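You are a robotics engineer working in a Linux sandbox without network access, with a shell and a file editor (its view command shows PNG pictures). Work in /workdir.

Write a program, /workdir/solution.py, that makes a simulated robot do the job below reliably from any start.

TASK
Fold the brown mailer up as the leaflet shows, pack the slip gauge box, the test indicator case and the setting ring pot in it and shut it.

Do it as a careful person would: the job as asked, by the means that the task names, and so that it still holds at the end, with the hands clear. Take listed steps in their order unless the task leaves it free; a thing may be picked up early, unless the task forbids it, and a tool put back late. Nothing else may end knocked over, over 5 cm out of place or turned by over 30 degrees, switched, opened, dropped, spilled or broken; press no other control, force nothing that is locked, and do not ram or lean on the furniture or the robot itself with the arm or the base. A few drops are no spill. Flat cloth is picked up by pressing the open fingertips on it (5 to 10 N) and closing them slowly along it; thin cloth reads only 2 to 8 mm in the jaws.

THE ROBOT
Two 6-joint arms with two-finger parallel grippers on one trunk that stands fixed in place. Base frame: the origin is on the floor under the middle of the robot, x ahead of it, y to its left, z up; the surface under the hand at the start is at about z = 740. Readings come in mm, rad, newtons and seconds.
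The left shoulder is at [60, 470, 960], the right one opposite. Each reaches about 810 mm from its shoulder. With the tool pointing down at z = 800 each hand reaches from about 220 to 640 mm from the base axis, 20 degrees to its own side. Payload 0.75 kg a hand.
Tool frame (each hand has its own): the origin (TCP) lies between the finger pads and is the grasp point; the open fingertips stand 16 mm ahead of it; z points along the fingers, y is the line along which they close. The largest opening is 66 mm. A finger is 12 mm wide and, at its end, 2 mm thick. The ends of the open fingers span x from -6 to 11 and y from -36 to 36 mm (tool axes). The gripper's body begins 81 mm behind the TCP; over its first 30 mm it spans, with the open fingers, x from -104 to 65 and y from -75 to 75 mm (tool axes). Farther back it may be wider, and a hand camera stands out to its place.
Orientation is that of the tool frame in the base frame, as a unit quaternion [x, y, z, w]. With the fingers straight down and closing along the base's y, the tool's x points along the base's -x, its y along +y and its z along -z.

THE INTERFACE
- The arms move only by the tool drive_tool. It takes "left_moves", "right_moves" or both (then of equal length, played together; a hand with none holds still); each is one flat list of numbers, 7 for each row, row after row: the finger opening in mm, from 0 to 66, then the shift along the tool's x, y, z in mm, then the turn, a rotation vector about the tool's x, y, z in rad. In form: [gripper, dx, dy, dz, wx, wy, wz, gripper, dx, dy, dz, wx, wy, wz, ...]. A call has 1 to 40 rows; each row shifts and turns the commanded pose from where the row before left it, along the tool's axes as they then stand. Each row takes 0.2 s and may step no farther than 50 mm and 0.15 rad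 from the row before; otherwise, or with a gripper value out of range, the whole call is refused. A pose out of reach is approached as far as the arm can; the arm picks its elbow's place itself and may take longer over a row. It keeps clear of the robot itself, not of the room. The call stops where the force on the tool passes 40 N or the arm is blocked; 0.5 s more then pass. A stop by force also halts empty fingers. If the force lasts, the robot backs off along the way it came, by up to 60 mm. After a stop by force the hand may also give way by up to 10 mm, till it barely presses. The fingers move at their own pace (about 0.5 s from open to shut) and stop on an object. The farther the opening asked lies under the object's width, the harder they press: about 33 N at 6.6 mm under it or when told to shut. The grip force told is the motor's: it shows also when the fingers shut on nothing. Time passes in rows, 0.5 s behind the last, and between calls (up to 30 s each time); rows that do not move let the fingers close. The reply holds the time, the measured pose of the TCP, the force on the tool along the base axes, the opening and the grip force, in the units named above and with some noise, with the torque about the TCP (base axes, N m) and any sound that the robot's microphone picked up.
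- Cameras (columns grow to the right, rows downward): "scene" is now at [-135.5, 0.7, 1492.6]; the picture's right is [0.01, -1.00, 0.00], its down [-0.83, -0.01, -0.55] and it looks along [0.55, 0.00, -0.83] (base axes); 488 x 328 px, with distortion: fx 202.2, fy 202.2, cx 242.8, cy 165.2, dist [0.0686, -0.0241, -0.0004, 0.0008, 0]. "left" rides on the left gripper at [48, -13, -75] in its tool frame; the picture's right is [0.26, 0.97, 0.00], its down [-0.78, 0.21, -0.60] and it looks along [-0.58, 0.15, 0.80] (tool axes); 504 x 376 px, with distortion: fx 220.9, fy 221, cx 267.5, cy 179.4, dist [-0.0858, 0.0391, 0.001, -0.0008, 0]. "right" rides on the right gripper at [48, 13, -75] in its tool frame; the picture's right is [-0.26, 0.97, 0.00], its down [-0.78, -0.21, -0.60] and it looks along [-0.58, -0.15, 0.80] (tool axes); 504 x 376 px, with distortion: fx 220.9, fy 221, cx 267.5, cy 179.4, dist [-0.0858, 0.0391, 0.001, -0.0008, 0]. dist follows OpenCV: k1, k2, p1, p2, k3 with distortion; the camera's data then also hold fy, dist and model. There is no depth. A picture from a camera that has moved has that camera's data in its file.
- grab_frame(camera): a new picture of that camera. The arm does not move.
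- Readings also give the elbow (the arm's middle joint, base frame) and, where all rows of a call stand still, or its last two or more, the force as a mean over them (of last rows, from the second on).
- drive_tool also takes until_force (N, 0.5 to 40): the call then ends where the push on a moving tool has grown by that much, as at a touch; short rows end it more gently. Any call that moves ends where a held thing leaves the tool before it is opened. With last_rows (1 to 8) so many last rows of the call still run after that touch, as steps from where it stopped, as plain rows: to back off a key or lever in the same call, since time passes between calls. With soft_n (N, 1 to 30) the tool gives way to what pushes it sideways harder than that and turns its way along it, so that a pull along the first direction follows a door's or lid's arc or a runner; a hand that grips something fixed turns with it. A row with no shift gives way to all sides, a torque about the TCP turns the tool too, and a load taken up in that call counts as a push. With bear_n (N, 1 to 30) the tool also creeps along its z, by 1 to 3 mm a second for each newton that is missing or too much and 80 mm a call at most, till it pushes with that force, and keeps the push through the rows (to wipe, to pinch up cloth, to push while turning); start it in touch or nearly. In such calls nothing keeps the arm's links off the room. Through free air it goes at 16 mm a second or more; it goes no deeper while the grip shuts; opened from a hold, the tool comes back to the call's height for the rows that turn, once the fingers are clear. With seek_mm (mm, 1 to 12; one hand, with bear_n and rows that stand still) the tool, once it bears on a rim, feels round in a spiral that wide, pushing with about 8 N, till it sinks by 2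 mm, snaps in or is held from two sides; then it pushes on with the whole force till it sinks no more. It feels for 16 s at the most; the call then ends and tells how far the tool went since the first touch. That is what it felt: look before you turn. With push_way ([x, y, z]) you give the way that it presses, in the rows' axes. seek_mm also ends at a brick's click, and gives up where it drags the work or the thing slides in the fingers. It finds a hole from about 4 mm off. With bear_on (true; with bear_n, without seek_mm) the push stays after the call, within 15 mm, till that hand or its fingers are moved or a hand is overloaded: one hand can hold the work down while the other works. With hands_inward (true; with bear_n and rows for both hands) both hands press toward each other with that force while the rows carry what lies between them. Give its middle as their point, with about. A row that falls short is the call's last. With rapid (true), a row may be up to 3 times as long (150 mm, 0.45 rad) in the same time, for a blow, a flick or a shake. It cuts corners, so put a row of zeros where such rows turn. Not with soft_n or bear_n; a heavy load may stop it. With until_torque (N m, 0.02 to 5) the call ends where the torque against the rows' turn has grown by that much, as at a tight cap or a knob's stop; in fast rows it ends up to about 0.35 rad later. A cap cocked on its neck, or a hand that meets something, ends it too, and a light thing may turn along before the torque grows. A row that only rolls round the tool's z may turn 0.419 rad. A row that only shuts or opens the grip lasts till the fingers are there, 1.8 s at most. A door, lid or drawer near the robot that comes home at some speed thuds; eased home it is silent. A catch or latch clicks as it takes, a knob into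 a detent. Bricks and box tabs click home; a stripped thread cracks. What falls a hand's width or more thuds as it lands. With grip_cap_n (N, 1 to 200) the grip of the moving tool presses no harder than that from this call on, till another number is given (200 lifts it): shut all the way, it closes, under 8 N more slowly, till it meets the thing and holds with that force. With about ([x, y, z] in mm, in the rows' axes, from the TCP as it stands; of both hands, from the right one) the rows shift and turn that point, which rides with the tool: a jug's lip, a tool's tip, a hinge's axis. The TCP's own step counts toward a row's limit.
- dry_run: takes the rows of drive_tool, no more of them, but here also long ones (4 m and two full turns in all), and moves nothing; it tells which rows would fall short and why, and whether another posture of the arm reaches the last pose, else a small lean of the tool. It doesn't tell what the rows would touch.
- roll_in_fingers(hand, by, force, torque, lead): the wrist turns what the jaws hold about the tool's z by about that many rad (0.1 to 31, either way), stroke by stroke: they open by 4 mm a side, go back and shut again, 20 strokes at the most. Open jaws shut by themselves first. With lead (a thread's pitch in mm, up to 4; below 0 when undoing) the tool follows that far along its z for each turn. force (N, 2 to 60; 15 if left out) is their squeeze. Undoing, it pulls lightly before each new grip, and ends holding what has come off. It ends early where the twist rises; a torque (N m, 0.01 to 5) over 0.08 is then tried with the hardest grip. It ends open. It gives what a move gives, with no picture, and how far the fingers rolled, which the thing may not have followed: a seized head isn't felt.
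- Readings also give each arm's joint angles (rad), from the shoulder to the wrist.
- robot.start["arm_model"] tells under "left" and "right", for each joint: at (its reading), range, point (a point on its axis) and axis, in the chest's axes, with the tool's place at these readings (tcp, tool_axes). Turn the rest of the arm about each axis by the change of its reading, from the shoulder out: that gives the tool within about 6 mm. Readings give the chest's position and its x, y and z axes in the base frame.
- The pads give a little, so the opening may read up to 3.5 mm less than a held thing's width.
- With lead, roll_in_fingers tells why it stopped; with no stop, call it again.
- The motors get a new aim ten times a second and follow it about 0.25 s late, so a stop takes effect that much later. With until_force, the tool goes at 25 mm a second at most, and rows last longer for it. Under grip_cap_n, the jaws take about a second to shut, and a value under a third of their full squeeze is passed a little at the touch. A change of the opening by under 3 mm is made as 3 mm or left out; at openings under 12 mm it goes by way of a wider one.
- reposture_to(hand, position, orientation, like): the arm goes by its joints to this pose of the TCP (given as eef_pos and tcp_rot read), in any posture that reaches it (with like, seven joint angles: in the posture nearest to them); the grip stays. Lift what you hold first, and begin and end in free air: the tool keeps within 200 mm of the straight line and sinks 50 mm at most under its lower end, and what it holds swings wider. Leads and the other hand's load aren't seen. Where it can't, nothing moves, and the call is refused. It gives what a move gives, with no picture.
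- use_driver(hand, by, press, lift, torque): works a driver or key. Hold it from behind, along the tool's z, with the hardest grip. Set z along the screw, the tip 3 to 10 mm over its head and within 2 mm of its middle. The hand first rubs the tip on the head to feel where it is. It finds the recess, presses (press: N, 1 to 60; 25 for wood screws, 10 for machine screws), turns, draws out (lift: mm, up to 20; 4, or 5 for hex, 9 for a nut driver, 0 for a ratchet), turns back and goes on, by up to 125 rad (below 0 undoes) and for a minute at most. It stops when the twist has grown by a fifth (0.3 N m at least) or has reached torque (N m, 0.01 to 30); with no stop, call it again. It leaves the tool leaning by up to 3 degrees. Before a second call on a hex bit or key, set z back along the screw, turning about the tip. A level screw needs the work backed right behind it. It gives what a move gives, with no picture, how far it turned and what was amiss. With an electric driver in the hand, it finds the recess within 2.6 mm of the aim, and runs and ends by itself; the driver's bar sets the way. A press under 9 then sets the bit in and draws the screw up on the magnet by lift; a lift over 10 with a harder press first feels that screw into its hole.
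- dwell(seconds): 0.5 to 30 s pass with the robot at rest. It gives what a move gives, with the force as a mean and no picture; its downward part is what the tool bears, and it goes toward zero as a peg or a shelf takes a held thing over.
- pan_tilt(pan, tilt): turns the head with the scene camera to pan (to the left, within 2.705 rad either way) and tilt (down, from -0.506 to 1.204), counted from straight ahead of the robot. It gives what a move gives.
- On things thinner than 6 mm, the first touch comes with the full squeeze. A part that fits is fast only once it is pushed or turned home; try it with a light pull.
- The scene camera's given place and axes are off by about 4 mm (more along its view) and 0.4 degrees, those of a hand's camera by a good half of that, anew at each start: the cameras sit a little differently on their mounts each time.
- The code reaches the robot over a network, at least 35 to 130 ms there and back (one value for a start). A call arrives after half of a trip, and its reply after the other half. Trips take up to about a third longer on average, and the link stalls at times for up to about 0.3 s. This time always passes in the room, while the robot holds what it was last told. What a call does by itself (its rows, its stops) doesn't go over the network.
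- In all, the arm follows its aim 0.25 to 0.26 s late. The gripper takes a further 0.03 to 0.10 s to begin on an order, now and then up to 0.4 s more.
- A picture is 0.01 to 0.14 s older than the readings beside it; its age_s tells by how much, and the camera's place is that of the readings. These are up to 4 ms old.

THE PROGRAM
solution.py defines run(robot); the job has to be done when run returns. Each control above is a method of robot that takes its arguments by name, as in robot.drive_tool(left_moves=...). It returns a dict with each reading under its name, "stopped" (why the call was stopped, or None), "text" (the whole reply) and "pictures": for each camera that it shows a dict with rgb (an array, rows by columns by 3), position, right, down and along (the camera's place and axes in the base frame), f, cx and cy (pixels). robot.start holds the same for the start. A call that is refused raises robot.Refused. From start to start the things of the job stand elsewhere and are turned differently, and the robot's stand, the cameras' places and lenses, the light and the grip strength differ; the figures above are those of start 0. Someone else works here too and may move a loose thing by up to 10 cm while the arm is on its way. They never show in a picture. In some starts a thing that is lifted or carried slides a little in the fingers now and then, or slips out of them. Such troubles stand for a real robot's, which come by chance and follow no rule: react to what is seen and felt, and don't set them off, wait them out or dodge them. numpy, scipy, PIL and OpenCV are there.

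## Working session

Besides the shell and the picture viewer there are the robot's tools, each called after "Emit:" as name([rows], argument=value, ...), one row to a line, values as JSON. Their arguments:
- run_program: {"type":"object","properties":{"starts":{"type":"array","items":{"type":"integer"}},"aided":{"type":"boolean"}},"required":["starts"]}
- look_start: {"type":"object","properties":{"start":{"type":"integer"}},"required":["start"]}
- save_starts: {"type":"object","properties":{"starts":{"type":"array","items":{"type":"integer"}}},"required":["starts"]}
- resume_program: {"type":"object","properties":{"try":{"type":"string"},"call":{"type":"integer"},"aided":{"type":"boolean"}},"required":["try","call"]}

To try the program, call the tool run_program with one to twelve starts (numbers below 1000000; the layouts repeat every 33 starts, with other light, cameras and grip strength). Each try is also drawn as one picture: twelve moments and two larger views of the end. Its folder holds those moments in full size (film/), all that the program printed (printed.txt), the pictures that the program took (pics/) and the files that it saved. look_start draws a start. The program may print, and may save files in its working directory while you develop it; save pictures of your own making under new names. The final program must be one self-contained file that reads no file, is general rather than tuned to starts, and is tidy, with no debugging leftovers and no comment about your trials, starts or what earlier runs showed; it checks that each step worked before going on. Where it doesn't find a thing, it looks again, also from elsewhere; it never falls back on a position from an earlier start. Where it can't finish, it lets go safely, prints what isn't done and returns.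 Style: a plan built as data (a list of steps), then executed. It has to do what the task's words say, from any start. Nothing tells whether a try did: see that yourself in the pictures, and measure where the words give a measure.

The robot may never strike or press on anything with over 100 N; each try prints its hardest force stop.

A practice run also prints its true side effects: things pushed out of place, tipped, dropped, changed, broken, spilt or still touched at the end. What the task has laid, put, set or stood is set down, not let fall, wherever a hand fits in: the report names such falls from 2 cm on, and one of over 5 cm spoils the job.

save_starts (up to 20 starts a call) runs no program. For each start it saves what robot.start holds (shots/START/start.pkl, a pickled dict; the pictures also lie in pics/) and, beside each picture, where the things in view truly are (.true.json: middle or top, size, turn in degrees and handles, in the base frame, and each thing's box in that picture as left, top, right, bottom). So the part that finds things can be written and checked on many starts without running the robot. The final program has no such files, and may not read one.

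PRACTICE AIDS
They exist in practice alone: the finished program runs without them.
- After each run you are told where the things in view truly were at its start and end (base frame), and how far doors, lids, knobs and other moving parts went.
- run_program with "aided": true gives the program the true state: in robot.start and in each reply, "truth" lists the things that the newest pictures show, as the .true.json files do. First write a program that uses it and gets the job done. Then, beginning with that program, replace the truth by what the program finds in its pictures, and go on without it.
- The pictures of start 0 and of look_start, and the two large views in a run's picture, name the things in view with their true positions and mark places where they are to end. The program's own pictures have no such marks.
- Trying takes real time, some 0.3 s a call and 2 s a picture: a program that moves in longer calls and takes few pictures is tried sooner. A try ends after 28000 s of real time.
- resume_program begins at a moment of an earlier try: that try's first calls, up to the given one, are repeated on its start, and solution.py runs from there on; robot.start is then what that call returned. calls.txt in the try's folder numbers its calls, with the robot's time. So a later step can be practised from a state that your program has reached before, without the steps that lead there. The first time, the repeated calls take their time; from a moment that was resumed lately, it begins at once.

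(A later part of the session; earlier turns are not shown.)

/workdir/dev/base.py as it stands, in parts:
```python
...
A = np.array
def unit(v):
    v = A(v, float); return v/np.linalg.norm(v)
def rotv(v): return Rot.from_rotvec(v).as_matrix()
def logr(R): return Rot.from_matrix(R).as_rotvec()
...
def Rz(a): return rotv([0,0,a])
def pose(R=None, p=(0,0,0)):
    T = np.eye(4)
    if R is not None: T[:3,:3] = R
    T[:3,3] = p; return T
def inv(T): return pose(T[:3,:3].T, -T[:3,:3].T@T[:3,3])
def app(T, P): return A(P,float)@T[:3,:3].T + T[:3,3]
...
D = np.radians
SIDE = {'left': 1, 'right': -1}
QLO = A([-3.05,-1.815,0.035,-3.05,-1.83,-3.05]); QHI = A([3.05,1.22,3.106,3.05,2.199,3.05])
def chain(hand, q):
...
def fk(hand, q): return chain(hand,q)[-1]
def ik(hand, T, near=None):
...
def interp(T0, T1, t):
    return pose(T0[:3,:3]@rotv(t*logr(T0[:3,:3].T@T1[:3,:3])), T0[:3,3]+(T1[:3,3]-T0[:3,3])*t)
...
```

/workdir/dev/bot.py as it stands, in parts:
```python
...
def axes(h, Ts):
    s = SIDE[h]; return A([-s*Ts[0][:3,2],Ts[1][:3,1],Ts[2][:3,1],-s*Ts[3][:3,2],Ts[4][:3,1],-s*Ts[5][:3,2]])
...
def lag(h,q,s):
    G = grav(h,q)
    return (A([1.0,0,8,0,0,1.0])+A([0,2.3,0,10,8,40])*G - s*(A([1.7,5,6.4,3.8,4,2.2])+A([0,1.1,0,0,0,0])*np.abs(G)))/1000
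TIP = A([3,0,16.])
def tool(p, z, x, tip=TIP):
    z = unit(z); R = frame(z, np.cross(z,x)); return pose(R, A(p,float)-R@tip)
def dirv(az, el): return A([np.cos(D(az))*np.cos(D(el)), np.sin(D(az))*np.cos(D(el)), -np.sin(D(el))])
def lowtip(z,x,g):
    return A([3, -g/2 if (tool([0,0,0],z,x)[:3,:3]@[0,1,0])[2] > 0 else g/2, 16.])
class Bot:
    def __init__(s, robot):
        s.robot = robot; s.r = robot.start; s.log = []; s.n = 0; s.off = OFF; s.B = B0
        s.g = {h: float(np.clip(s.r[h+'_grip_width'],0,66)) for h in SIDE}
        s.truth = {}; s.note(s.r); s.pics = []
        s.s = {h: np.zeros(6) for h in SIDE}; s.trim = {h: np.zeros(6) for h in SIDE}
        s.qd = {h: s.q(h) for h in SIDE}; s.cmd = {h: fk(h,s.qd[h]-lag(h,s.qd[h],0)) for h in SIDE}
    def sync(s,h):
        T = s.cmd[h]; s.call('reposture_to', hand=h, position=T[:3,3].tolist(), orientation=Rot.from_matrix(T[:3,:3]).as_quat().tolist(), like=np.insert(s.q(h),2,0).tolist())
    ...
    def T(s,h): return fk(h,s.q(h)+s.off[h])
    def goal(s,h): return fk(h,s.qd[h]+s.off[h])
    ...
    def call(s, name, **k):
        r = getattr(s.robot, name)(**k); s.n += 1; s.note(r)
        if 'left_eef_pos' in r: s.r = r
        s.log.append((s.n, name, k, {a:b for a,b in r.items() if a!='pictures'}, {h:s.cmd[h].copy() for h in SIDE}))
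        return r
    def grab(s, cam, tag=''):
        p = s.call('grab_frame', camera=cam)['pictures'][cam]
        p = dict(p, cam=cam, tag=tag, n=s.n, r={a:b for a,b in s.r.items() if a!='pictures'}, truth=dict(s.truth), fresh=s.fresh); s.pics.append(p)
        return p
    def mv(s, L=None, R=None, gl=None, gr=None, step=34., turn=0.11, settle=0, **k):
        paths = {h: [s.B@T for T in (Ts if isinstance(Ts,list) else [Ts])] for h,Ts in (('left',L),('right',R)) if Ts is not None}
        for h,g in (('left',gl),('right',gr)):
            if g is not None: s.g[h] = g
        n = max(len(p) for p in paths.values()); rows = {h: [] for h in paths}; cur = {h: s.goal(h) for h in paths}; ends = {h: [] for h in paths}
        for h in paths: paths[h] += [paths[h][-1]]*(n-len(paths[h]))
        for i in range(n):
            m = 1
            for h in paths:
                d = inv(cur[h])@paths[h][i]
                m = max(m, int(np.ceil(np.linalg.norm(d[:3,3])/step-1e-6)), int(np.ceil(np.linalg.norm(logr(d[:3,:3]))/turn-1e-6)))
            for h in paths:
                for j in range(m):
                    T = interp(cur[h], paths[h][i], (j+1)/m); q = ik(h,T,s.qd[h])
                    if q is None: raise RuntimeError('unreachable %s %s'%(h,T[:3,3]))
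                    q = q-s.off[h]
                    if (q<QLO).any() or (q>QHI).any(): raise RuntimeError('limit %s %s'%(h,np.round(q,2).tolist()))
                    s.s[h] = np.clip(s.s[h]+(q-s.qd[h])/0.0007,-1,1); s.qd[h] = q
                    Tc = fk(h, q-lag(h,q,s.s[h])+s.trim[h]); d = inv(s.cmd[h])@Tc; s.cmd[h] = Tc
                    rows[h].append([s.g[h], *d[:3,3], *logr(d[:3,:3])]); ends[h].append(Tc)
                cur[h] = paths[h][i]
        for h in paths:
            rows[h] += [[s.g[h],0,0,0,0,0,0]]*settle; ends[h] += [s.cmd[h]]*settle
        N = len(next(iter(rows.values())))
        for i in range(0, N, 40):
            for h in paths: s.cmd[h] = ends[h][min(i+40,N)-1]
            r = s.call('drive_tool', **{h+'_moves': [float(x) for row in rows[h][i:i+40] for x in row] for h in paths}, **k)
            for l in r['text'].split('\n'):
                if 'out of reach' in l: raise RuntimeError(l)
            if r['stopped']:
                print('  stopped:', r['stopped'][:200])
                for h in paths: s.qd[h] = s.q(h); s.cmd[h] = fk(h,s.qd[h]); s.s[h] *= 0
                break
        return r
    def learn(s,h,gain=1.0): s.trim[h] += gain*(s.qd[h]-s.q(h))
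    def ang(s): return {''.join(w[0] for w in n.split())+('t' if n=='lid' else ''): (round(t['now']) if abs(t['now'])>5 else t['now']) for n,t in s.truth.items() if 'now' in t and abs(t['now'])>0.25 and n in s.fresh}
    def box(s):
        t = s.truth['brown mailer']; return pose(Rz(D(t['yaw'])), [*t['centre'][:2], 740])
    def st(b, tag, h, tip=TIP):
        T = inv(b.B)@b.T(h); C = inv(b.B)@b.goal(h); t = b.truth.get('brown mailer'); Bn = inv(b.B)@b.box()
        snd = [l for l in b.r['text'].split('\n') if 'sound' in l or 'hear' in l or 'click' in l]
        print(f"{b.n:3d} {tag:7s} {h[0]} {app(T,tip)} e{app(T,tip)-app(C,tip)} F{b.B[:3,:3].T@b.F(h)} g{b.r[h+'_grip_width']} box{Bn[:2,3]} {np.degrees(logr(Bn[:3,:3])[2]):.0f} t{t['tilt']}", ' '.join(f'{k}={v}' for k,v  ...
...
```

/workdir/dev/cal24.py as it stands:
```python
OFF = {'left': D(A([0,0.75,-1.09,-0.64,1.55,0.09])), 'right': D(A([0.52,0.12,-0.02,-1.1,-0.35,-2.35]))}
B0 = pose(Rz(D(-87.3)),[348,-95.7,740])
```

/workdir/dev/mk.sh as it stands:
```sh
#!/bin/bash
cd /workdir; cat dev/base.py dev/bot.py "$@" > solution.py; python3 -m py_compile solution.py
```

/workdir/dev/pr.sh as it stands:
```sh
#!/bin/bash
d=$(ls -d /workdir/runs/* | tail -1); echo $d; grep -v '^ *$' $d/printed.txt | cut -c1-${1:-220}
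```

```bash
cd /workdir
python3 - <<'E'
s=open('/workdir/dev/bot.py').read()
a=s.index('    def mv('); b=s.index('    def learn(')
new='''    def mv(s, L=None, R=None, gl=None, gr=None, step=34., turn=0.11, settle=0, **k):
        """waypoints: T or (T, force) or (T, force, grip), in frame s.B"""
        for h,g in (('left',gl),('right',gr)):
            if g is not None: s.g[h] = g
        paths = {}
        for h,Ws in (('left',L),('right',R)):
            if Ws is None: continue
            paths[h] = []; g = s.g[h]
            for w in (Ws if isinstance(Ws,list) else [Ws]):
                w = w if isinstance(w,tuple) else (w,(0,0,0))
                if len(w)>2: g = w[2]
                paths[h].append((s.B@w[0], s.B[:3,:3]@A(w[1],float), g))
        n = max(len(p) for p in paths.values()); rows = {h: [] for h in paths}; cur = {h: (s.goal(h),s.f[h],s.g[h]) for h in paths}; ends = {h: [] for h in paths}
        for h in paths: paths[h] += [paths[h][-1]]*(n-len(paths[h]))
        for i in range(n):
            m = 1
            for h in paths:
                d = inv(cur[h][0])@paths[h][i][0]
                m = max(m, int(np.ceil(np.linalg.norm(d[:3,3])/step-1e-6)), int(np.ceil(np.linalg.norm(logr(d[:3,:3]))/turn-1e-6)), int(np.ceil(np.linalg.norm(cur[h][1]-paths[h][i][1])/4-1e-6)))
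            for h in paths:
                for j in range(m):
                    t = (j+1)/m; T = interp(cur[h][0], paths[h][i][0], t); f = cur[h][1]*(1-t)+paths[h][i][1]*t; s.g[h] = cur[h][2]*(1-t)+paths[h][i][2]*t
                    q = ik(h,T,s.qd[h])
                    if q is None: raise RuntimeError('unreachable %s %s'%(h,T[:3,3]))
                    q = q-s.off[h]
                    if (q<QLO).any() or (q>QHI).any(): raise RuntimeError('limit %s %s'%(h,np.round(q,2).tolist()))
                    qv = q+give(h,q,f); s.s[h] = np.clip(s.s[h]+(qv-s.qv[h])/0.0007,-1,1); s.qd[h] = q; s.qv[h] = qv; s.f[h] = f
                    Tc = fk(h, qv-lag(h,q,s.s[h])+s.trim[h]); d = inv(s.cmd[h])@Tc; s.cmd[h] = Tc
                    rows[h].append([s.g[h], *d[:3,3], *logr(d[:3,:3])]); ends[h].append(Tc)
                cur[h] = paths[h][i]
        for h in paths:
            rows[h] += [[s.g[h],0,0,0,0,0,0]]*settle; ends[h] += [s.cmd[h]]*settle
        N = len(next(iter(rows.values())))
        for i in range(0, N, 40):
            for h in paths: s.cmd[h] = ends[h][min(i+40,N)-1]
            r = s.call('drive_tool', **{h+'_moves': [float(x) for row in rows[h][i:i+40] for x in row] for h in paths}, **k)
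            for l in r['text'].split('\\n'):
                if 'out of reach' in l: raise RuntimeError(l)
            if r['stopped']:
                if 'until_force' not in k: raise RuntimeError(r['stopped'][:200])
                for h in paths: s.qv[h] = s.qd[h] = s.q(h); s.cmd[h] = fk(h,s.qd[h]); s.s[h] *= 0; s.f[h] = np.zeros(3)
                break
        return r
'''
s=s[:a]+new+s[b:]
s=s.replace("s.cmd = {h: fk(h,s.qd[h]-lag","s.qv = dict(s.qd); s.f = {h: np.zeros(3) for h in SIDE}; s.cmd = {h: fk(h,s.qd[h]-lag")
s=s.replace("TIP = A(","""def give(h,q,f):
    Ts = chain(h,q); p = app(Ts[-1],TIP); J = np.cross(axes(h,Ts),(p-A([t[:3,3] for t in Ts]))/1000)
    return A([12,3.8,4.2,12,7.5,40])/1000*(J@f)
TIP = A(""",1)
s=s.replace("if 'sound' in l or","if 'icrophone' in l or 'sound' in l or")
open('/workdir/dev/bot.py','w').write(s)
E
cat > dev/e7.py <<'E'
def main(b):
    b.sync('left'); b.sync('right')
    Rz_ = dirv(100,85); Rx_ = [0,-1,0]
    b.mv(None, [tool([30,0,150],Rz_,Rx_),tool([30,0,10],Rz_,Rx_)], None, 60); b.grab('right'); b.B = b.box()
    H = tool([30,0,3],dirv(90,85),Rx_); b.mv(None,(H,[0,0,-8]),step=5); b.st('press','right')
    G = pose(Rz(D(-90)),[400,-55,740]); b.mv(None,(inv(b.B)@G@H,[0,0,-8]),step=12); b.B = G; b.st('slid','right')
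    b.mv(None,[tool([30,0,10],dirv(90,85),Rx_),tool([30,0,120],Rz_,Rx_)]); b.st('up','right'); b.B = b.box()
    Lz = dirv(25,62); Lx = -dirv(25,0)
    z = dirv(180,84); x = [0,-1,0]; g = 40; low = lowtip(z,x,g)
    b.mv(tool([-30,0,120],Lz,Lx), tool([225,0,100],z,x,low), 60, g); b.grab('right')
    b.mv([tool([-30,0,15],Lz,Lx),tool([-30,0,3],Lz,Lx),(tool([-30,0,3],Lz,Lx),[0,0,-12])], None, settle=2); b.st('hold','left'); b.B = b.box()
    R = lambda r,th: tool([155+r*np.cos(D(th)),0,0.5+r*np.sin(D(th))],z,x,low)
    b.mv(None, [R(65,20),R(57,5)], step=10); b.st('near','right',low); b.learn('right')
    b.mv(None, [R(56,0),(R(56,0),[0,0,-2])], step=3); b.st('down','right',low)
    b.mv(None, [(R(53.5,0),[-6,0,-1.5])], step=3); b.st('push','right',low)
    for a0 in range(0,90,10):
        b.mv(None, [(R(53.5,a),-6*A([np.cos(D(a)),0,np.sin(D(a))])) for a in range(a0+2,a0+11,2)]); b.st(f'a{a0+10}','right',low)
        if a0 in (20,50): b.grab('right')
    b.mv(None, R(90,60)); b.st('off','right',low); b.grab('right')
E
dev/mk.sh dev/cal24.py dev/e7.py
```

```text
(no output)
```

Emit:
run_program(starts=[24], aided=true)

```text
start 24: the program ran to its end; ended at 38 s after 26 calls; force stops 0; side effects: parcel is still touched; picture: runs/016_start24/film.png
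truly, at the start (base frame, mm): brown mailer middle [348.0, -96.0, 741.0], turned -87.0 degrees; slip gauge box middle [553.0, 241.0, 754.0], turned -89.0 degrees; brown mailer inside top [352.0, -96.0, 743.0], turned -87.0 degrees; test indicator case middle [473.0, 246.0, 754.0], turned -98.0 degrees; setting ring pot middle [395.0, 250.0, 754.0], turned -93.0 degrees; outgoing tray middle [473.0, 246.0, 747.0], turned -93.0 degrees; red banana plug middle [552.0, 345.0, 746.0], turned -90.0 degrees; red banana plug middle [552.0, 385.0, 746.0], turned -90.0 degrees; yellow banana plug middle [552.0, 430.0, 746.0], turned -90.0 degrees; brown mailer front wall middle [265.0, -99.0, 741.0], turned to 0.0 degrees (shut 90.0, open 0.0); brown mailer left front ear middle [261.0, 20.0, 741.0], turned to -0.0 degrees (shut 90.0, open 0.0); brown mailer left outer wall middle [342.0, 29.0, 741.0], turned to -0.0 degrees (shut 90.0, open 0.0); brown mailer left inner wall middle [340.0, 88.0, 741.0], turned to 0.0 degrees (shut 90.0, open 0.0); brown mailer left wall top middle [341.0, 59.0, 741.0], turned to 0.0 degrees (shut 90.0, open 0.0); brown mailer right front ear middle [272.0, -219.0, 741.0], turned to -0.0 degrees (shut 90.0, open 0.0); brown mailer back wall middle [431.0, -92.0, 741.0], turned to -0.0 degrees (shut 90.0, open 0.0)
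truly, at the end (base frame, mm): brown mailer middle [394.0, -51.0, 741.0], turned -89.0 degrees; slip gauge box middle [553.0, 241.0, 754.0], turned -89.0 degrees; brown mailer inside top [398.0, -51.0, 743.0], turned -89.0 degrees; test indicator case middle [473.0, 246.0, 754.0], turned -98.0 degrees; setting ring pot middle [395.0, 250.0, 754.0], turned -93.0 degrees; brown mailer right inner wall middle [396.0, -228.0, 761.0], turned to 15.8 degrees (shut 90.0, open 0.0); brown mailer front wall middle [312.0, -51.0, 742.0], turned to 0.0 degrees (shut 90.0, open 0.0); brown mailer left outer wall middle [393.0, 74.0, 742.0], turned to 0.0 degrees (shut 90.0, open 0.0); brown mailer back wall middle [478.0, -50.0, 742.0], turned to 0.0 degrees (shut 90.0, open 0.0); brown mailer right wall top middle [396.0, -205.0, 743.0], turned to 23.4 degrees (shut 90.0, open 0.0); brown mailer right outer wall middle [396.0, -176.0, 741.0], turned to 0.0 degrees (shut 90.0, open 0.0); brown mailer left front ear middle [312.0, 68.0, 742.0], turned to 0.0 degrees (shut 90.0, open 0.0); brown mailer left back ear middle [475.0, 70.0, 742.0], turned to 0.0 degrees (shut 90.0, open 0.0); brown mailer left wall top middle [393.0, 104.0, 742.0], turned to -0.0 degrees (shut 90.0, open 0.0); brown mailer right front ear middle [314.0, -171.0, 742.0], turned to 0.0 degrees (shut 90.0, open 0.0); brown mailer right back ear middle [477.0, -170.0, 742.0], turned to 0.0 degrees (shut 90.0, open 0.0)
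truly, parts that move: brown mailer front wall turns from 90 (shut) to 0 (open) degrees: 0 at the start, 0 to 0 on the way, 0 at the end; brown mailer left front ear turns from 90 (shut) to 0 (open) degrees: -0 at the start, -0 to -0 on the way, 0 at the end; brown mailer left outer wall turns from 90 (shut) to 0 (open) degrees: -0 at the start, -0 to -0 on the way, 0 at the end; brown mailer left inner wall turns from 90 (shut) to 0 (open) degrees: 0 at the start, 0 to 0 on the way, -0 at the end; brown mailer left wall top turns from 90 (shut) to 0 (open) degrees: 0 at the start, 0 to 0 on the way, -0 at the end; brown mailer right front ear turns from 90 (shut) to 0 (open) degrees: -0 at the start, -0 to -0 on the way, 0 at the end; brown mailer back wall turns from 90 (shut) to 0 (open) degrees: -0 at the start, -0 to -0 on the way, 0 at the end; brown mailer right outer wall turns from 90 (shut) to 0 (open) degrees: -0 at the start, -0.1 to 6.7 on the way, 0 at the end
```

```bash
cd /workdir; dev/pr.sh
```

```text
/workdir/runs/016_start24
  5 press   r [31.3 -0.5  3.5] e[ 1.3 -0.5  0.5] F[ 6.3 -5.6 17. ] g59.3 box[-1.   0.1] 0 t0  
  6 slid    r [26.9 -7.8  3.4] e[-3.1 -7.8  0.4] F[ 4.9 -5.8 14. ] g59.3 box[-4. -8.] 0 t0  
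  7 up      r [ 30.6   0.4 119.2] e[ 0.6  0.4 -0.8] F[ 0.5 -0.  -1.6] g60.1 box[-4. -6.] 0 t0  
 10 hold    l [-29.9  -0.4   4.4] e[ 0.1 -0.4  1.4] F[-1.6 -1.5 21. ] g60.1 box[0. 0.] 0 t0  
 11 near    r [212.4   1.7   5.1] e[ 0.6  1.7 -0.4] F[ 1.6 -1.9  0.5] g40.2 box[0. 0.] 0 t0  
 12 down    r [209.7   0.4  -0.2] e[-1.3  0.4 -0.7] F[-0.3  3.1  5.4] g39.8 box[0. 0.] 0 t0  
 13 push    r [208.2   0.5   0.3] e[-0.3  0.5 -0.2] F[ 6.8 -2.8  0.2] g41.3 box[0. 0.] 0 t0  
 14 a10     r [207.2   1.1   9.7] e[-0.5  1.1 -0.1] F[ 5.   1.7 -2.3] g41.3 box[0. 0.] 1 t0 row=2.9 rwt=2.3 riw=1.9 
 15 a20     r [206.    1.2  18.2] e[ 0.8  1.2 -0.6] F[ 4.8  0.9 -3.3] g41.0 box[0. 0.] 1 t0 row=4.9 rwt=4.8 riw=4.3 
 16 a30     r [204.3   1.1  26.2] e[ 2.9  1.1 -1. ] F[ 5.1  1.4 -1.4] g41.0 box[0. 0.] 1 t0 row=6 rwt=8 riw=7 
 18 a40     r [201.7   1.2  31.8] e[ 5.7  1.2 -3.1] F[ 5.2  0.4 -0.6] g41.3 box[0. 0.] 1 t0 row=7 rwt=11 riw=10 
 19 a50     r [197.9   1.1  38.6] e[ 8.5  1.1 -2.9] F[ 6.9 -1.2  0. ] g41.3 box[0. 0.] 1 t0 row=7 rwt=15 riw=14 
 20 a60     r [186.7   1.   45.8] e[ 4.9  1.  -1. ] F[5.2 0.5 0.8] g41.0 box[0. 0.] 1 t0 rwt=38 riw=15 
 22 a70     r [183.    0.9  48.2] e[ 9.7  0.9 -2.6] F[ 8.3 -3.5  6.3] g41.3 box[0. 0.] 1 t0 rwt=43 riw=14 
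 23 a80     r [178.    0.9  51.1] e[13.7  0.9 -2. ] F[10.2 -6.1 11.9] g41.7 box[0. 0.] 1 t0 rwt=49 riw=14 
 24 a90     r [162.1   0.9  56.2] e[7.1 0.9 2.2] F[ 5.2 -5.3 15.4] g40.6 box[0. 0.] 1 t0 rwt=45 riw=38 
 25 off     r [200.   -0.6  78.6] e[ 0.  -0.6  0.2] F[-1.7  2.7 -1.3] g40.2 box[0. 0.] 1 t0 rwt=23 riw=16 
```

```bash
cd /workdir
cat > dev/lib1.py <<'E'
def hinge(p, ax, a):
    R = rotv(unit(ax)*D(a)); return pose(R, A(p,float)-R@A(p,float))
BACK = lambda a: hinge((0,56.5,1.5),(1,0,0),a)
FRONT = lambda a: hinge((0,-56.5,1.5),(-1,0,0),a)
def hold(b, p, z=dirv(15,55), g=50, f=12, h='left'):
    x = -A([z[0],z[1],0]); W = [tool(A(p)+[0,0,25],z,x),tool(A(p)+[0,0,6],z,x),tool(p,z,x),(tool(p,z,x),[0,0,-f])]
    b.mv(W,None,g) if h=='left' else b.mv(None,W,None,g)
def rel(b,h,d):
    T = inv(b.B)@b.goal(h); return pose(None,d)@T
E
cat > dev/e8.py <<'E'
def main(b):
    b.sync('left'); b.sync('right'); b.grab('right'); b.B = b.box()
    z = dirv(180,86); x = [0,-1,0]; g = 40; low = lowtip(z,x,g); Lz = dirv(15,55)
    b.mv(tool([-50,15,120],Lz,-dirv(15,0)), tool([150,150,100],z,x,low), 50, g); b.grab('right')
    hold(b,[-50,15,3.5]); b.st('hold','left'); b.B = b.box()
    P = lambda px,pz: tool([px,168,pz],z,x,low)
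    b.mv(None, [P(140,20),P(134.5,5)], step=10); b.st('near','right',low); b.learn('right')
    b.mv(None, [P(133.5,0),(P(133.5,0),[0,0,-2])], step=3); b.st('down','right',low)
    b.mv(None, [(P(130.5,0),[-5,0,-1.5])], step=3); b.st('push','right',low)
    for a0 in range(0,50,10):
        b.mv(None, [(BACK(a)@P(130.5,0.3),[-5,0,0]) for a in range(a0+2,a0+11,2)]); b.st(f'a{a0+10}','right',low)
    b.grab('right')
    b.mv(None, [BACK(50)@P(135,0),BACK(50)@P(160,20)]); b.st('off','right',low); b.grab('right')
E
dev/mk.sh dev/cal24.py dev/lib1.py dev/e8.py; head -9 runs/016_start24/calls.txt
```

```text
1 1.3 s reposture_to
2 2.2 s reposture_to
3 5.0 s drive_tool
4 5.2 s grab_frame
5 6.4 s drive_tool
6 8.3 s drive_tool
7 10.1 s drive_tool
8 13.2 s drive_tool
9 13.3 s grab_frame
```

Emit:
resume_program(try="016_start24", call=7, aided=true)

```text
start 24: the program ran to its end; ended at 33 s after 17 calls; force stops 0; side effects: parcel is still touched; picture: runs/017_start24/film.png
truly, at the start (base frame, mm): brown mailer middle [348.0, -96.0, 741.0], turned -87.0 degrees; slip gauge box middle [553.0, 241.0, 754.0], turned -89.0 degrees; brown mailer inside top [352.0, -96.0, 743.0], turned -87.0 degrees; test indicator case middle [473.0, 246.0, 754.0], turned -98.0 degrees; setting ring pot middle [395.0, 250.0, 754.0], turned -93.0 degrees; outgoing tray middle [473.0, 246.0, 747.0], turned -93.0 degrees; red banana plug middle [552.0, 345.0, 746.0], turned -90.0 degrees; red banana plug middle [552.0, 385.0, 746.0], turned -90.0 degrees; yellow banana plug middle [552.0, 430.0, 746.0], turned -90.0 degrees; brown mailer front wall middle [265.0, -99.0, 741.0], turned to 0.0 degrees (shut 90.0, open 0.0); brown mailer left front ear middle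 [261.0, 20.0, 741.0], turned to -0.0 degrees (shut 90.0, open 0.0); brown mailer left outer wall middle [342.0, 29.0, 741.0], turned to -0.0 degrees (shut 90.0, open 0.0); brown mailer left inner wall middle [340.0, 88.0, 741.0], turned to 0.0 degrees (shut 90.0, open 0.0); brown mailer left wall top middle [341.0, 59.0, 741.0], turned to 0.0 degrees (shut 90.0, open 0.0); brown mailer right front ear middle [272.0, -219.0, 741.0], turned to -0.0 degrees (shut 90.0, open 0.0); brown mailer back wall middle [431.0, -92.0, 741.0], turned to -0.0 degrees (shut 90.0, open 0.0)
truly, at the end (base frame, mm): brown mailer middle [394.0, -51.0, 741.0], turned -89.0 degrees; slip gauge box middle [553.0, 241.0, 754.0], turned -89.0 degrees; brown mailer inside top [398.0, -51.0, 743.0], turned -89.0 degrees; test indicator case middle [473.0, 246.0, 754.0], turned -98.0 degrees; setting ring pot middle [395.0, 250.0, 754.0], turned -93.0 degrees; brown mailer left outer wall middle [393.0, 74.0, 742.0], turned to 0.0 degrees (shut 90.0, open 0.0); brown mailer back wall middle [478.0, -50.0, 742.0], turned to 0.0 degrees (shut 90.0, open 0.0); brown mailer left back ear middle [475.0, 69.0, 742.0], turned to 0.0 degrees (shut 90.0, open 0.0); brown mailer left wall top middle [393.0, 103.0, 742.0], turned to -0.0 degrees (shut 90.0, open 0.0); brown mailer front wall middle [312.0, -52.0, 742.0], turned to 0.0 degrees (shut 90.0, open 0.0); brown mailer right back ear middle [478.0, -170.0, 742.0], turned to 0.0 degrees (shut 90.0, open 0.0); brown mailer left front ear middle [311.0, 67.0, 742.0], turned to 0.0 degrees (shut 90.0, open 0.0); brown mailer left inner wall middle [392.0, 133.0, 742.0], turned to -0.0 degrees (shut 90.0, open 0.0); brown mailer right lid wing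 middle [561.0, -156.0, 742.0], turned to 0.0 degrees (shut 90.0, open 0.0); brown mailer right wall top middle [396.0, -206.0, 742.0], turned to 0.0 degrees (shut 90.0, open 0.0); brown mailer right outer wall middle [396.0, -176.0, 742.0], turned to 0.0 degrees (shut 90.0, open 0.0)
truly, parts that move: brown mailer front wall turns from 90 (shut) to 0 (open) degrees: 0 at the start, 0 to 0 on the way, 0 at the end; brown mailer left front ear turns from 90 (shut) to 0 (open) degrees: -0 at the start, -0 to -0 on the way, 0 at the end; brown mailer left outer wall turns from 90 (shut) to 0 (open) degrees: -0 at the start, -0 to -0 on the way, 0 at the end; brown mailer left inner wall turns from 90 (shut) to 0 (open) degrees: 0 at the start, 0 to 0 on the way, -0 at the end; brown mailer left wall top turns from 90 (shut) to 0 (open) degrees: 0 at the start, 0 to 0 on the way, -0 at the end; brown mailer right front ear turns from 90 (shut) to 0 (open) degrees: -0 at the start, -0 to -0 on the way, 0 at the end; brown mailer back wall turns from 90 (shut) to 0 (open) degrees: -0 at the start, -0 to 4.9 on the way, 0 at the end; brown mailer right outer wall turns from 90 (shut) to 0 (open) degrees: -0 at the start, -0 to -0 on the way, 0 at the end
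```

```bash
cd /workdir; dev/pr.sh
```

```text
/workdir/runs/017_start24
  6 hold    l [-48.6  15.4   5.3] e[1.4 0.4 1.8] F[ 1.5  2.7 16.8] g49.9 box[1. 0.] 0 t0  
  7 near    r [135.8 168.4   4.7] e[ 1.3  0.4 -0.3] F[ 2.5 -5.9  1.6] g40.2 box[0. 0.] 0 t0  
  8 down    r [132.4 167.7  -0.5] e[-1.1 -0.3 -0.5] F[ 1.  -2.6  5.8] g40.2 box[0. 0.] 0 t0  
  9 push    r [127.4 166.6  -0.3] e[-3.1 -1.4 -0.3] F[ 6.2 -5.4  1.1] g40.6 box[0. 0.] 0 t0  
 10 a10     r [126.5 165.4  18.5] e[-4.  -1.1 -1.2] F[-0.5  6.2 -3.8] g40.6 box[-1.  0.] 1 t0 bw=4.9 lt=2.1 rlw=10 
 11 a20     r [111.8 154.6  40.3] e[-18.7  -7.1   1.8] F[-1.6  3.2 -2.7] g40.2 box[-1.  0.] 1 t0  
 12 a30     r [112.3 147.9  58.7] e[-18.2  -5.7   2.5] F[-2.8  3.8 -1.3] g40.2 box[-1.  0.] 1 t0  
 13 a40     r [112.5 137.5  75. ] e[-18.   -5.2   2.8] F[-3.1  2.6 -1.8] g40.2 box[-1.  0.] 1 t0  
 14 a50     r [114.1 124.6  89.1] e[-16.4  -4.5   3. ] F[-2.5  2.8 -2.4] g40.2 box[-1.  0.] 1 t0  
 16 off     r [157.3 116.9  99.8] e[-2.7  2.9  1. ] F[-1.8  2.2 -1.6] g40.2 box[-1.  0.] 1 t0  
```

```bash
cd /workdir; cat >> dev/lib1.py <<'E'
def pry(b,h,H,out,r,top,P=6,g=40,tilt=5,x=None,every=20):
    """friction lift: H point on hinge, out = horizontal direction to the edge"""
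    out = A(out,float); up = A([0,0,1.]); z = -up*np.cos(D(tilt))-out*np.sin(D(tilt)); low = lowtip(z,x,g)
    M = (lambda T,**k: b.mv(T,None,g,None,**k)) if h=='left' else (lambda T,**k: b.mv(None,T,None,g,**k))
    d = lambda a: out*np.cos(D(a))+up*np.sin(D(a)); R = lambda r,a,dz=0: tool(A(H)+r*d(a)+up*dz,z,x,low)
    M([R(r+10,0,60),R(r+8,0,20),R(r+4,0,5)],step=20); b.st('near',h,low); b.learn(h)
    M([R(r+3,0),(R(r+3,0),-2*up),(R(r,0),-P*out-1.5*up)],step=3); b.st('push',h,low)
    for a0 in range(0,top,every):
        M([(R(r,a,0.5),-P*d(a)) for a in range(a0+2,min(a0+every,top)+1,2)]); b.st(f'a{min(a0+every,top)}',h,low)
    M([R(r+4,top),R(r+20,top)],step=6); b.st('off',h,low)
E
cat > dev/e8.py <<'E'
def main(b):
    b.sync('right'); b.grab('right'); b.B = b.box()
    pry(b,'right',[87,172,0],[1,0,0],43,60,x=[0,-1,0])
    W = lambda a: hinge((87,0,1.5),(0,-1,0),a)
    G = lambda r,dz=0: tool([87+r,172,1.5+dz],[-1,0,0],[0,-1,0],A([3,0,0.]))
    b.mv(None,[W(42)@G(75,3),W(42)@G(55,3)],None,26); b.st('pre','right'); b.grab('right')
    b.mv(None,[W(42)@G(34,3)],step=8); b.st('in','right')
    b.mv(None,[W(42)@G(34,0)],None,0,settle=4); b.st('grip','right'); b.grab('right')
    for a0 in range(0,90,30):
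        b.mv(None,[BACK(a)@W(42-max(a-30,0)*0.7)@G(34) for a in range(a0+5,a0+31,5)]); b.st(f'b{a0+30}','right')
    for w in (-15,-30):
        b.mv(None,[BACK(90)@W(w)@G(34)],settle=2); b.st(f'w{w}','right')
    b.mv(None,[BACK(90)@W(0)@G(34)]); b.st('w0','right'); b.grab('right')
    b.mv(None,[BACK(a)@W(5)@G(34) for a in range(85,44,-5)]); b.st('b45','right')
    b.mv(None,[BACK(45)@W(5)@G(34)],None,40,settle=3); b.st('open','right')
    b.mv(None,[BACK(45)@W(5)@G(100)]); b.st('out','right'); b.grab('right')
E
dev/mk.sh dev/cal24.py dev/lib1.py dev/e8.py; head -16 runs/017_start24/calls.txt | tail -9
```

```text
8 11.0 s reposture_to
9 11.8 s reposture_to
10 11.9 s grab_frame
11 15.6 s drive_tool
12 15.8 s grab_frame
13 18.0 s drive_tool
14 20.9 s drive_tool
15 22.1 s drive_tool
16 23.2 s drive_tool
```

Emit:
resume_program(try="017_start24", call=13, aided=true)

```text
start 24: the program ran to its end; ended at 54 s after 24 calls; force stops 0; side effects: parcel is still touched; picture: runs/018_start24/film.png
truly, at the start (base frame, mm): brown mailer middle [348.0, -96.0, 741.0], turned -87.0 degrees; slip gauge box middle [553.0, 241.0, 754.0], turned -89.0 degrees; brown mailer inside top [352.0, -96.0, 743.0], turned -87.0 degrees; test indicator case middle [473.0, 246.0, 754.0], turned -98.0 degrees; setting ring pot middle [395.0, 250.0, 754.0], turned -93.0 degrees; outgoing tray middle [473.0, 246.0, 747.0], turned -93.0 degrees; red banana plug middle [552.0, 345.0, 746.0], turned -90.0 degrees; red banana plug middle [552.0, 385.0, 746.0], turned -90.0 degrees; yellow banana plug middle [552.0, 430.0, 746.0], turned -90.0 degrees; brown mailer front wall middle [265.0, -99.0, 741.0], turned to 0.0 degrees (shut 90.0, open 0.0); brown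 mailer left front ear middle [261.0, 20.0, 741.0], turned to -0.0 degrees (shut 90.0, open 0.0); brown mailer left outer wall middle [342.0, 29.0, 741.0], turned to -0.0 degrees (shut 90.0, open 0.0); brown mailer left inner wall middle [340.0, 88.0, 741.0], turned to 0.0 degrees (shut 90.0, open 0.0); brown mailer left wall top middle [341.0, 59.0, 741.0], turned to 0.0 degrees (shut 90.0, open 0.0); brown mailer right front ear middle [272.0, -219.0, 741.0], turned to -0.0 degrees (shut 90.0, open 0.0); brown mailer back wall middle [431.0, -92.0, 741.0], turned to -0.0 degrees (shut 90.0, open 0.0)
truly, at the end (base frame, mm): brown mailer middle [396.0, -51.0, 741.0], turned -88.0 degrees; slip gauge box middle [553.0, 241.0, 754.0], turned -89.0 degrees; brown mailer inside top [400.0, -51.0, 743.0], turned -88.0 degrees; test indicator case middle [473.0, 246.0, 754.0], turned -98.0 degrees; setting ring pot middle [395.0, 250.0, 754.0], turned -93.0 degrees; brown mailer left outer wall middle [392.0, 74.0, 742.0], turned to 0.0 degrees (shut 90.0, open 0.0); brown mailer back wall middle [479.0, -49.0, 742.0], turned to 0.0 degrees (shut 90.0, open 0.0); brown mailer left back ear middle [474.0, 71.0, 742.0], turned to 0.0 degrees (shut 90.0, open 0.0); brown mailer left wall top middle [391.0, 104.0, 742.0], turned to -0.0 degrees (shut 90.0, open 0.0); brown mailer front wall middle [313.0, -53.0, 742.0], turned to 0.0 degrees (shut 90.0, open 0.0); brown mailer left front ear middle [311.0, 66.0, 742.0], turned to 0.0 degrees (shut 90.0, open 0.0); brown mailer right back ear middle [481.0, -168.0, 742.0], turned to 0.0 degrees (shut 90.0, open 0.0); brown mailer left inner wall middle [391.0, 133.0, 742.0], turned to -0.0 degrees (shut 90.0, open 0.0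); brown mailer right lid wing middle [564.0, -152.0, 742.0], turned to 0.2 degrees (shut 90.0, open 0.0); brown mailer right inner wall middle [401.0, -235.0, 742.0], turned to -0.0 degrees (shut 90.0, open 0.0); brown mailer left lid wing middle [558.0, 60.0, 742.0], turned to 0.0 degrees (shut 90.0, open 0.0)
truly, parts that move: brown mailer front wall turns from 90 (shut) to 0 (open) degrees: 0 at the start, 0 to 0 on the way, 0 at the end; brown mailer left front ear turns from 90 (shut) to 0 (open) degrees: -0 at the start, -0 to -0 on the way, 0 at the end; brown mailer left outer wall turns from 90 (shut) to 0 (open) degrees: -0 at the start, -0 to -0 on the way, 0 at the end; brown mailer left inner wall turns from 90 (shut) to 0 (open) degrees: 0 at the start, 0 to 0 on the way, -0 at the end; brown mailer left wall top turns from 90 (shut) to 0 (open) degrees: 0 at the start, 0 to 0 on the way, -0 at the end; brown mailer right front ear turns from 90 (shut) to 0 (open) degrees: -0 at the start, -0 to -0 on the way, 0 at the end; brown mailer back wall turns from 90 (shut) to 0 (open) degrees: -0 at the start, -0 to 4.8 on the way, 0 at the end; brown mailer right outer wall turns from 90 (shut) to 0 (open) degrees: 0 at the start, 0 to 0 on the way, -0 at the end
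```

```bash
cd /workdir; dev/pr.sh; python3 dev/mont.py - 3 0.7
```

```text
/workdir/runs/018_start24
  3 near    r [133.5 171.1   4.6] e[-0.5 -0.9 -0.4] F[ 2.4 -5.7  1.8] g40.2 box[0. 0.] 0 t0  
  4 push    r [127.  171.1  -0.2] e[-3.  -0.9 -0.2] F[ 3.7 -1.   5.2] g41.0 box[-1.  0.] 1 t0  
  5 a20     r [124.9 172.   13.3] e[-2.5  0.  -1.9] F[-1.4  7.2 -3.1] g41.0 box[-1.  1.] 1 t0 bw=3.1 rlw=8 lt=0.9 
  6 a40     r [123.9 170.9  20.6] e[ 3.9 -1.1 -7.5] F[ 7.8 -6.2  0.7] g41.0 box[-1.  1.] 1 t0 bw=4.8 rlw=12 lt=2.2 
  7 a60     r [ 99.9 163.7  29.9] e[-8.6 -8.3 -7.8] F[ 3.8 -6.4 -0.7] g40.2 box[-1.  2.] 2 t0  
  8 off     r [119.3 173.4  54. ] e[ 0.8  1.4 -0.6] F[-4.7  7.8 -0.8] g40.2 box[-1.  2.] 2 t0  
  9 pre     r [114.8 172.5  30.4] e[0.8 0.5 0.6] F[ 1.1 -3.8  0.7] g26.1 box[-1.  2.] 2 t0  
 11 in      r [100.  173.5  16.3] e[1.7 1.5 0.5] F[ 1.9 -3.8  2.1] g26.1 box[-1.  2.] 2 t0  
 12 grip    r [101.3 173.   13. ] e[ 0.9  1.  -0.5] F[-0.2  0.9  1.3] g0.0 box[-1.  2.] 2 t0  
 14 b30     r [100.8 151.8  69.5] e[ 0.4  1.3 -0.2] F[-1.   3.6 -2.9] g0.0 box[-1.  2.] 2 t0  
 15 b60     r [104.5 109.3 105.1] e[0.7 0.7 0.3] F[0.6 0.8 1.2] g0.0 box[-1.  2.] 2 t0  
 16 b90     r [105.6  57.5 117.3] e[0.6 1.  0.3] F[ 0.3 -4.1  1.9] g0.0 box[-1.  2.] 2 t0  
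 17 w-15    r [105.1  62.2 117.5] e[0.7 1.  0.5] F[ 0.2 -2.9  1.4] g0.0 box[-1.  2.] 2 t0  
 18 w-30    r [103.6  66.6 116.7] e[ 1.   1.1 -0.3] F[ 0.8 -3.7  1.8] g0.0 box[-1.  2.] 2 t0  
 19 w0      r [105.6  58.2 116.9] e[ 0.6  1.7 -0.1] F[-0.7  2.9 -4.3] g0.0 box[-1.  2.] 2 t0  
 21 b45     r [106.  138.1  84.5] e[1.1 1.  0.3] F[-0.  -3.2  1.7] g0.0 box[-1.  2.] 2 t0  
 22 open    r [105.7 139.6  84.5] e[0.8 2.6 0.2] F[ 0.4 -1.7  1.5] g40.2 box[-1.  2.] 2 t0  
 23 out     r [173.5 135.6  89.1] e[2.8 2.6 0.8] F[-1.2  2.3 -3.3] g40.2 box[-1.  2.] 2 t0  
```

View /tmp/m.png

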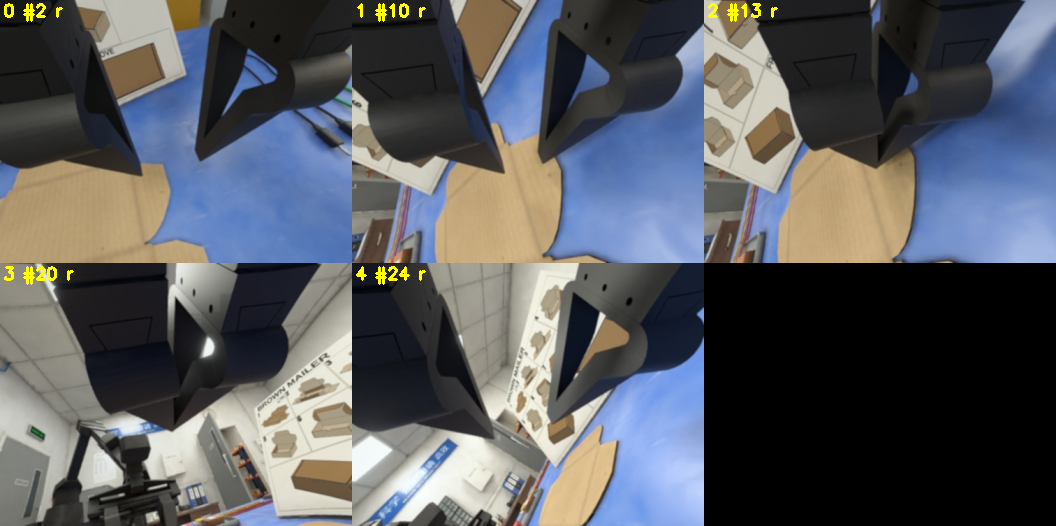

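```bash
cd /workdir; cat > dev/e9.py <<'E'
def main(b):
    b.sync('right'); b.grab('right'); b.B = b.box(); h='right'
    z = dirv(180,85); x = [0,-1,0]; g = 40; low = lowtip(z,x,g)
    P = lambda px,pz,y=172: tool([px,y,pz],z,x,low)
    for F in (2,4,7):
        b.mv(None, [P(140,30),P(135,5)], None, g, step=10); b.learn(h)
        b.mv(None, [P(134,0),(P(134,0),[0,0,-1.5]),P(134,0)], step=3); b.st('down',h,low)
        for f in [0,1,2,4,7][:[0,1,2,4,7].index(F)+1]:
            b.mv(None, [(P(130.5,0),[-f,0,0])], step=3,settle=1); b.st(f'push{f}',h,low)
        for zz in (5,10,15):
            b.mv(None, [(P(130.5-zz*zz/250,zz),[-F,0,0])], step=1.5); b.st(f'z{zz}',h,low)
        for i in range(3):
            b.call('dwell',seconds=2); b.st('wait',h,low)
E
dev/mk.sh dev/cal24.py dev/lib1.py dev/e9.py
```

```text
(no output)
```

Emit:
resume_program(try="017_start24", call=13, aided=true)

```text
start 24: the program ran to its end; ended at 80 s after 38 calls; force stops 0; side effects: parcel is still touched; picture: runs/019_start24/film.png
truly, at the start (base frame, mm): brown mailer middle [348.0, -96.0, 741.0], turned -87.0 degrees; slip gauge box middle [553.0, 241.0, 754.0], turned -89.0 degrees; brown mailer inside top [352.0, -96.0, 743.0], turned -87.0 degrees; test indicator case middle [473.0, 246.0, 754.0], turned -98.0 degrees; setting ring pot middle [395.0, 250.0, 754.0], turned -93.0 degrees; outgoing tray middle [473.0, 246.0, 747.0], turned -93.0 degrees; red banana plug middle [552.0, 345.0, 746.0], turned -90.0 degrees; red banana plug middle [552.0, 385.0, 746.0], turned -90.0 degrees; yellow banana plug middle [552.0, 430.0, 746.0], turned -90.0 degrees; brown mailer front wall middle [265.0, -99.0, 741.0], turned to 0.0 degrees (shut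 90.0, open 0.0); brown mailer left front ear middle [261.0, 20.0, 741.0], turned to -0.0 degrees (shut 90.0, open 0.0); brown mailer left outer wall middle [342.0, 29.0, 741.0], turned to -0.0 degrees (shut 90.0, open 0.0); brown mailer left inner wall middle [340.0, 88.0, 741.0], turned to 0.0 degrees (shut 90.0, open 0.0); brown mailer left wall top middle [341.0, 59.0, 741.0], turned to 0.0 degrees (shut 90.0, open 0.0); brown mailer right front ear middle [272.0, -219.0, 741.0], turned to -0.0 degrees (shut 90.0, open 0.0); brown mailer back wall middle [431.0, -92.0, 741.0], turned to -0.0 degrees (shut 90.0, open 0.0)
truly, at the end (base frame, mm): brown mailer middle [395.0, -51.0, 741.0], turned -89.0 degrees; brown mailer inside top [399.0, -51.0, 743.0], turned -89.0 degrees; test indicator case middle [473.0, 246.0, 754.0], turned -98.0 degrees; setting ring pot middle [395.0, 250.0, 754.0], turned -93.0 degrees; brown mailer right lid wing middle [563.0, -154.0, 742.0], turned to 0.6 degrees (shut 90.0, open 0.0); brown mailer left outer wall middle [393.0, 74.0, 742.0], turned to 0.0 degrees (shut 90.0, open 0.0); brown mailer back wall middle [478.0, -50.0, 742.0], turned to 0.0 degrees (shut 90.0, open 0.0); brown mailer right back ear middle [479.0, -169.0, 742.0], turned to 0.0 degrees (shut 90.0, open 0.0); brown mailer left back ear middle [474.0, 70.0, 742.0], turned to 0.0 degrees (shut 90.0, open 0.0); brown mailer lid middle [559.0, -48.0, 742.0], turned to -0.0 degrees (shut 90.0, open 0.0); brown mailer left wall top middle [392.0, 104.0, 742.0], turned to -0.0 degrees (shut 90.0, open 0.0); brown mailer front wall middle [312.0, -53.0, 742.0], turned to 0.0 degrees (shut 90.0, open 0.0); brown mailer left front ear middle [311.0, 67.0, 742.0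], turned to 0.0 degrees (shut 90.0, open 0.0); brown mailer tuck flap middle [637.0, -47.0, 741.0], turned to 0.0 degrees (shut 90.0, open 0.0); brown mailer left inner wall middle [391.0, 133.0, 742.0], turned to -0.0 degrees (shut 90.0, open 0.0); brown mailer left lid wing middle [559.0, 58.0, 742.0], turned to 0.0 degrees (shut 90.0, open 0.0)
truly, parts that move: brown mailer front wall turns from 90 (shut) to 0 (open) degrees: 0 at the start, 0 to 0 on the way, 0 at the end; brown mailer left front ear turns from 90 (shut) to 0 (open) degrees: -0 at the start, -0 to -0 on the way, 0 at the end; brown mailer left outer wall turns from 90 (shut) to 0 (open) degrees: -0 at the start, -0 to -0 on the way, 0 at the end; brown mailer left inner wall turns from 90 (shut) to 0 (open) degrees: 0 at the start, 0 to 0 on the way, -0 at the end; brown mailer left wall top turns from 90 (shut) to 0 (open) degrees: 0 at the start, 0 to 0 on the way, -0 at the end; brown mailer right front ear turns from 90 (shut) to 0 (open) degrees: -0 at the start, -0 to -0 on the way, -0 at the end; brown mailer back wall turns from 90 (shut) to 0 (open) degrees: -0 at the start, -0 to 0.1 on the way, 0 at the end; brown mailer left back ear turns from 90 (shut) to 0 (open) degrees: 0 at the start, 0 to 0 on the way, 0 at the end
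```

```bash
cd /workdir; dev/pr.sh
```

```text
/workdir/runs/019_start24
  4 down    r [132.8 173.7   2.2] e[-1.2  1.7  2.2] F[-0.3 -0.5 -2.3] g40.2 box[0. 0.] 0 t0  
  5 push0   r [130.8 172.    0.7] e[0.3 0.  0.7] F[ 3.8 -5.5  0.9] g40.2 box[0. 0.] 0 t0  
  6 push1   r [125.9 172.8   4.6] e[-4.6  0.8  4.6] F[ 2.5 -6.1  1. ] g40.2 box[0. 0.] 0 t0  
  7 push2   r [119.7 171.5   6. ] e[-10.8  -0.5   6. ] F[-2.2  2.8  0. ] g40.2 box[0. 0.] 0 t0  
  8 z5      r [120.  170.4   8.7] e[-10.4  -1.6   3.7] F[-4.   6.2 -2.5] g40.2 box[0. 0.] 0 t0  
  9 z10     r [120.2 170.9  14.3] e[-9.9 -1.1  4.3] F[-4.4  6.3 -3.2] g40.2 box[0. 0.] 1 t0  
 10 z15     r [121.2 168.8  16.6] e[-8.4 -3.2  1.6] F[-0.1  1.  -1.6] g40.2 box[0. 0.] 1 t0  
 11 wait    r [120.9 169.5  18.1] e[-8.7 -2.5  3.1] F[-0.9  1.7 -1.9] g40.2 box[0. 0.] 1 t0  
 12 wait    r [120.6 169.8  19.1] e[-9.  -2.2  4.1] F[-1.1  1.8 -1.8] g40.2 box[0. 0.] 1 t0  
 13 wait    r [120.4 170.   20.2] e[-9.2 -2.   5.2] F[-1.3  2.  -1.6] g40.2 box[0. 0.] 1 t0  
 15 down    r [132.4 175.1   2.7] e[-1.6  3.1  2.7] F[-1.7  3.2 -2.1] g40.2 box[0. 0.] 1 t0  
 16 push0   r [129.9 172.    0.2] e[-0.6  0.   0.2] F[ 3.9 -6.2  1.4] g40.2 box[0. 0.] 1 t0  
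 17 push1   r [127.7 171.4   0.7] e[-2.8 -0.6  0.7] F[ 2.1 -2.7  0. ] g40.2 box[-1.  0.] 1 t0  
 18 push2   r [127.1 172.2   1.7] e[-3.4  0.2  1.7] F[ 2.4 -3.4  0.2] g40.6 box[-1.  0.] 1 t0 rlw=1.4 
 19 push4   r [125.9 173.2   2.2] e[-4.6  1.2  2.2] F[ 2.4  3.3 -2.2] g40.6 box[-1.  1.] 1 t0 rlw=1.5 
 20 z5      r [112.8 163.6   6.1] e[-17.6  -8.4   1.1] F[-0.7  2.5 -2.5] g40.2 box[-1.  1.] 1 t0 rlw=1.3 
 21 z10     r [112.4 164.6  11.9] e[-17.7  -7.4   1.9] F[-3.9  4.1 -2.2] g40.2 box[-1.  1.] 1 t0 rlw=1.3 
 22 z15     r [112.5 164.5  16.7] e[-17.1  -7.5   1.7] F[-1.8  4.1 -2.1] g40.2 box[-1.  1.] 1 t0 rlw=1.3 
 23 wait    r [112.1 165.   18. ] e[-17.5  -7.    3. ] F[-2.1  3.3 -2.1] g40.2 box[-1.  1.] 1 t0 rlw=1.3 
 24 wait    r [112.2 165.4  18.9] e[-17.4  -6.6   3.9] F[-2.2  3.4 -2.1] g40.2 box[-1.  1.] 1 t0 rlw=1.3 
 25 wait    r [112.1 165.6  20. ] e[-17.5  -6.4   5. ] F[-1.9  3.2 -1.8] g40.2 box[-1.  1.] 1 t0 rlw=1.3 
 27 down    r [133.8 172.7  -0.4] e[-0.2  0.7 -0.4] F[-1.1  2.8 -1.9] g40.2 box[-1.  1.] 1 t0 rlw=1.3 
 28 push0   r [131.6 172.8  -0. ] e[ 1.1  0.8 -0. ] F[ 2.6 -3.7  0.8] g40.2 box[-1.  1.] 1 t0 rlw=1.3 
 29 push1   r [126.5 172.1   2.5] e[-4.   0.1  2.5] F[1.  0.4 0.2] g40.2 box[-1.  1.] 1 t0 rlw=1.3 
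 30 push2   r [126.1 173.    2.4] e[-4.4  1.   2.4] F[-0.3  3.1 -0.9] g40.2 box[-1.  1.] 1 t0 rlw=1.3 
 31 push4   r [125.6 173.6   3.1] e[-4.9  1.6  3.1] F[-0.2  6.5 -2.2] g41.0 box[-1.  1.] 1 t0 rlw=1.3 
 32 push7   r [100.1 160.4   5.3] e[-30.4 -11.6   5.3] F[-4.4  6.6 -1.9] g40.2 box[-1.  1.] 1 t0 rlw=0.6 
 33 z5      r [102.8 160.6   8.8] e[-27.6 -11.4   3.8] F[-2.6  4.5 -2.9] g40.2 box[-1.  1.] 1 t0 rlw=0.6 
 34 z10     r [102.6 159.6  12.7] e[-27.5 -12.4   2.7] F[-3.7  3.9 -2.3] g40.2 box[-1.  1.] 1 t0 rlw=0.6 
 35 z15     r [103.1 159.9  17.3] e[-26.5 -12.1   2.3] F[-1.   1.4 -3.2] g40.2 box[-1.  1.] 1 t0 rlw=0.6 
 36 wait    r [102.9 160.4  18.6] e[-26.7 -11.6   3.6] F[-1.3  2.2 -2.3] g40.2 box[-1.  1.] 1 t0 rlw=0.6 
 37 wait    r [102.6 160.8  19.7] e[-27.  -11.2   4.7] F[-1.5  2.5 -2. ] g40.2 box[-1.  1.] 1 t0 rlw=0.6 
 38 wait    r [102.3 161.1  20.8] e[-27.3 -10.9   5.8] F[-1.5  2.5 -2. ] g40.2 box[-1.  1.] 1 t0 rlw=0.6 
```

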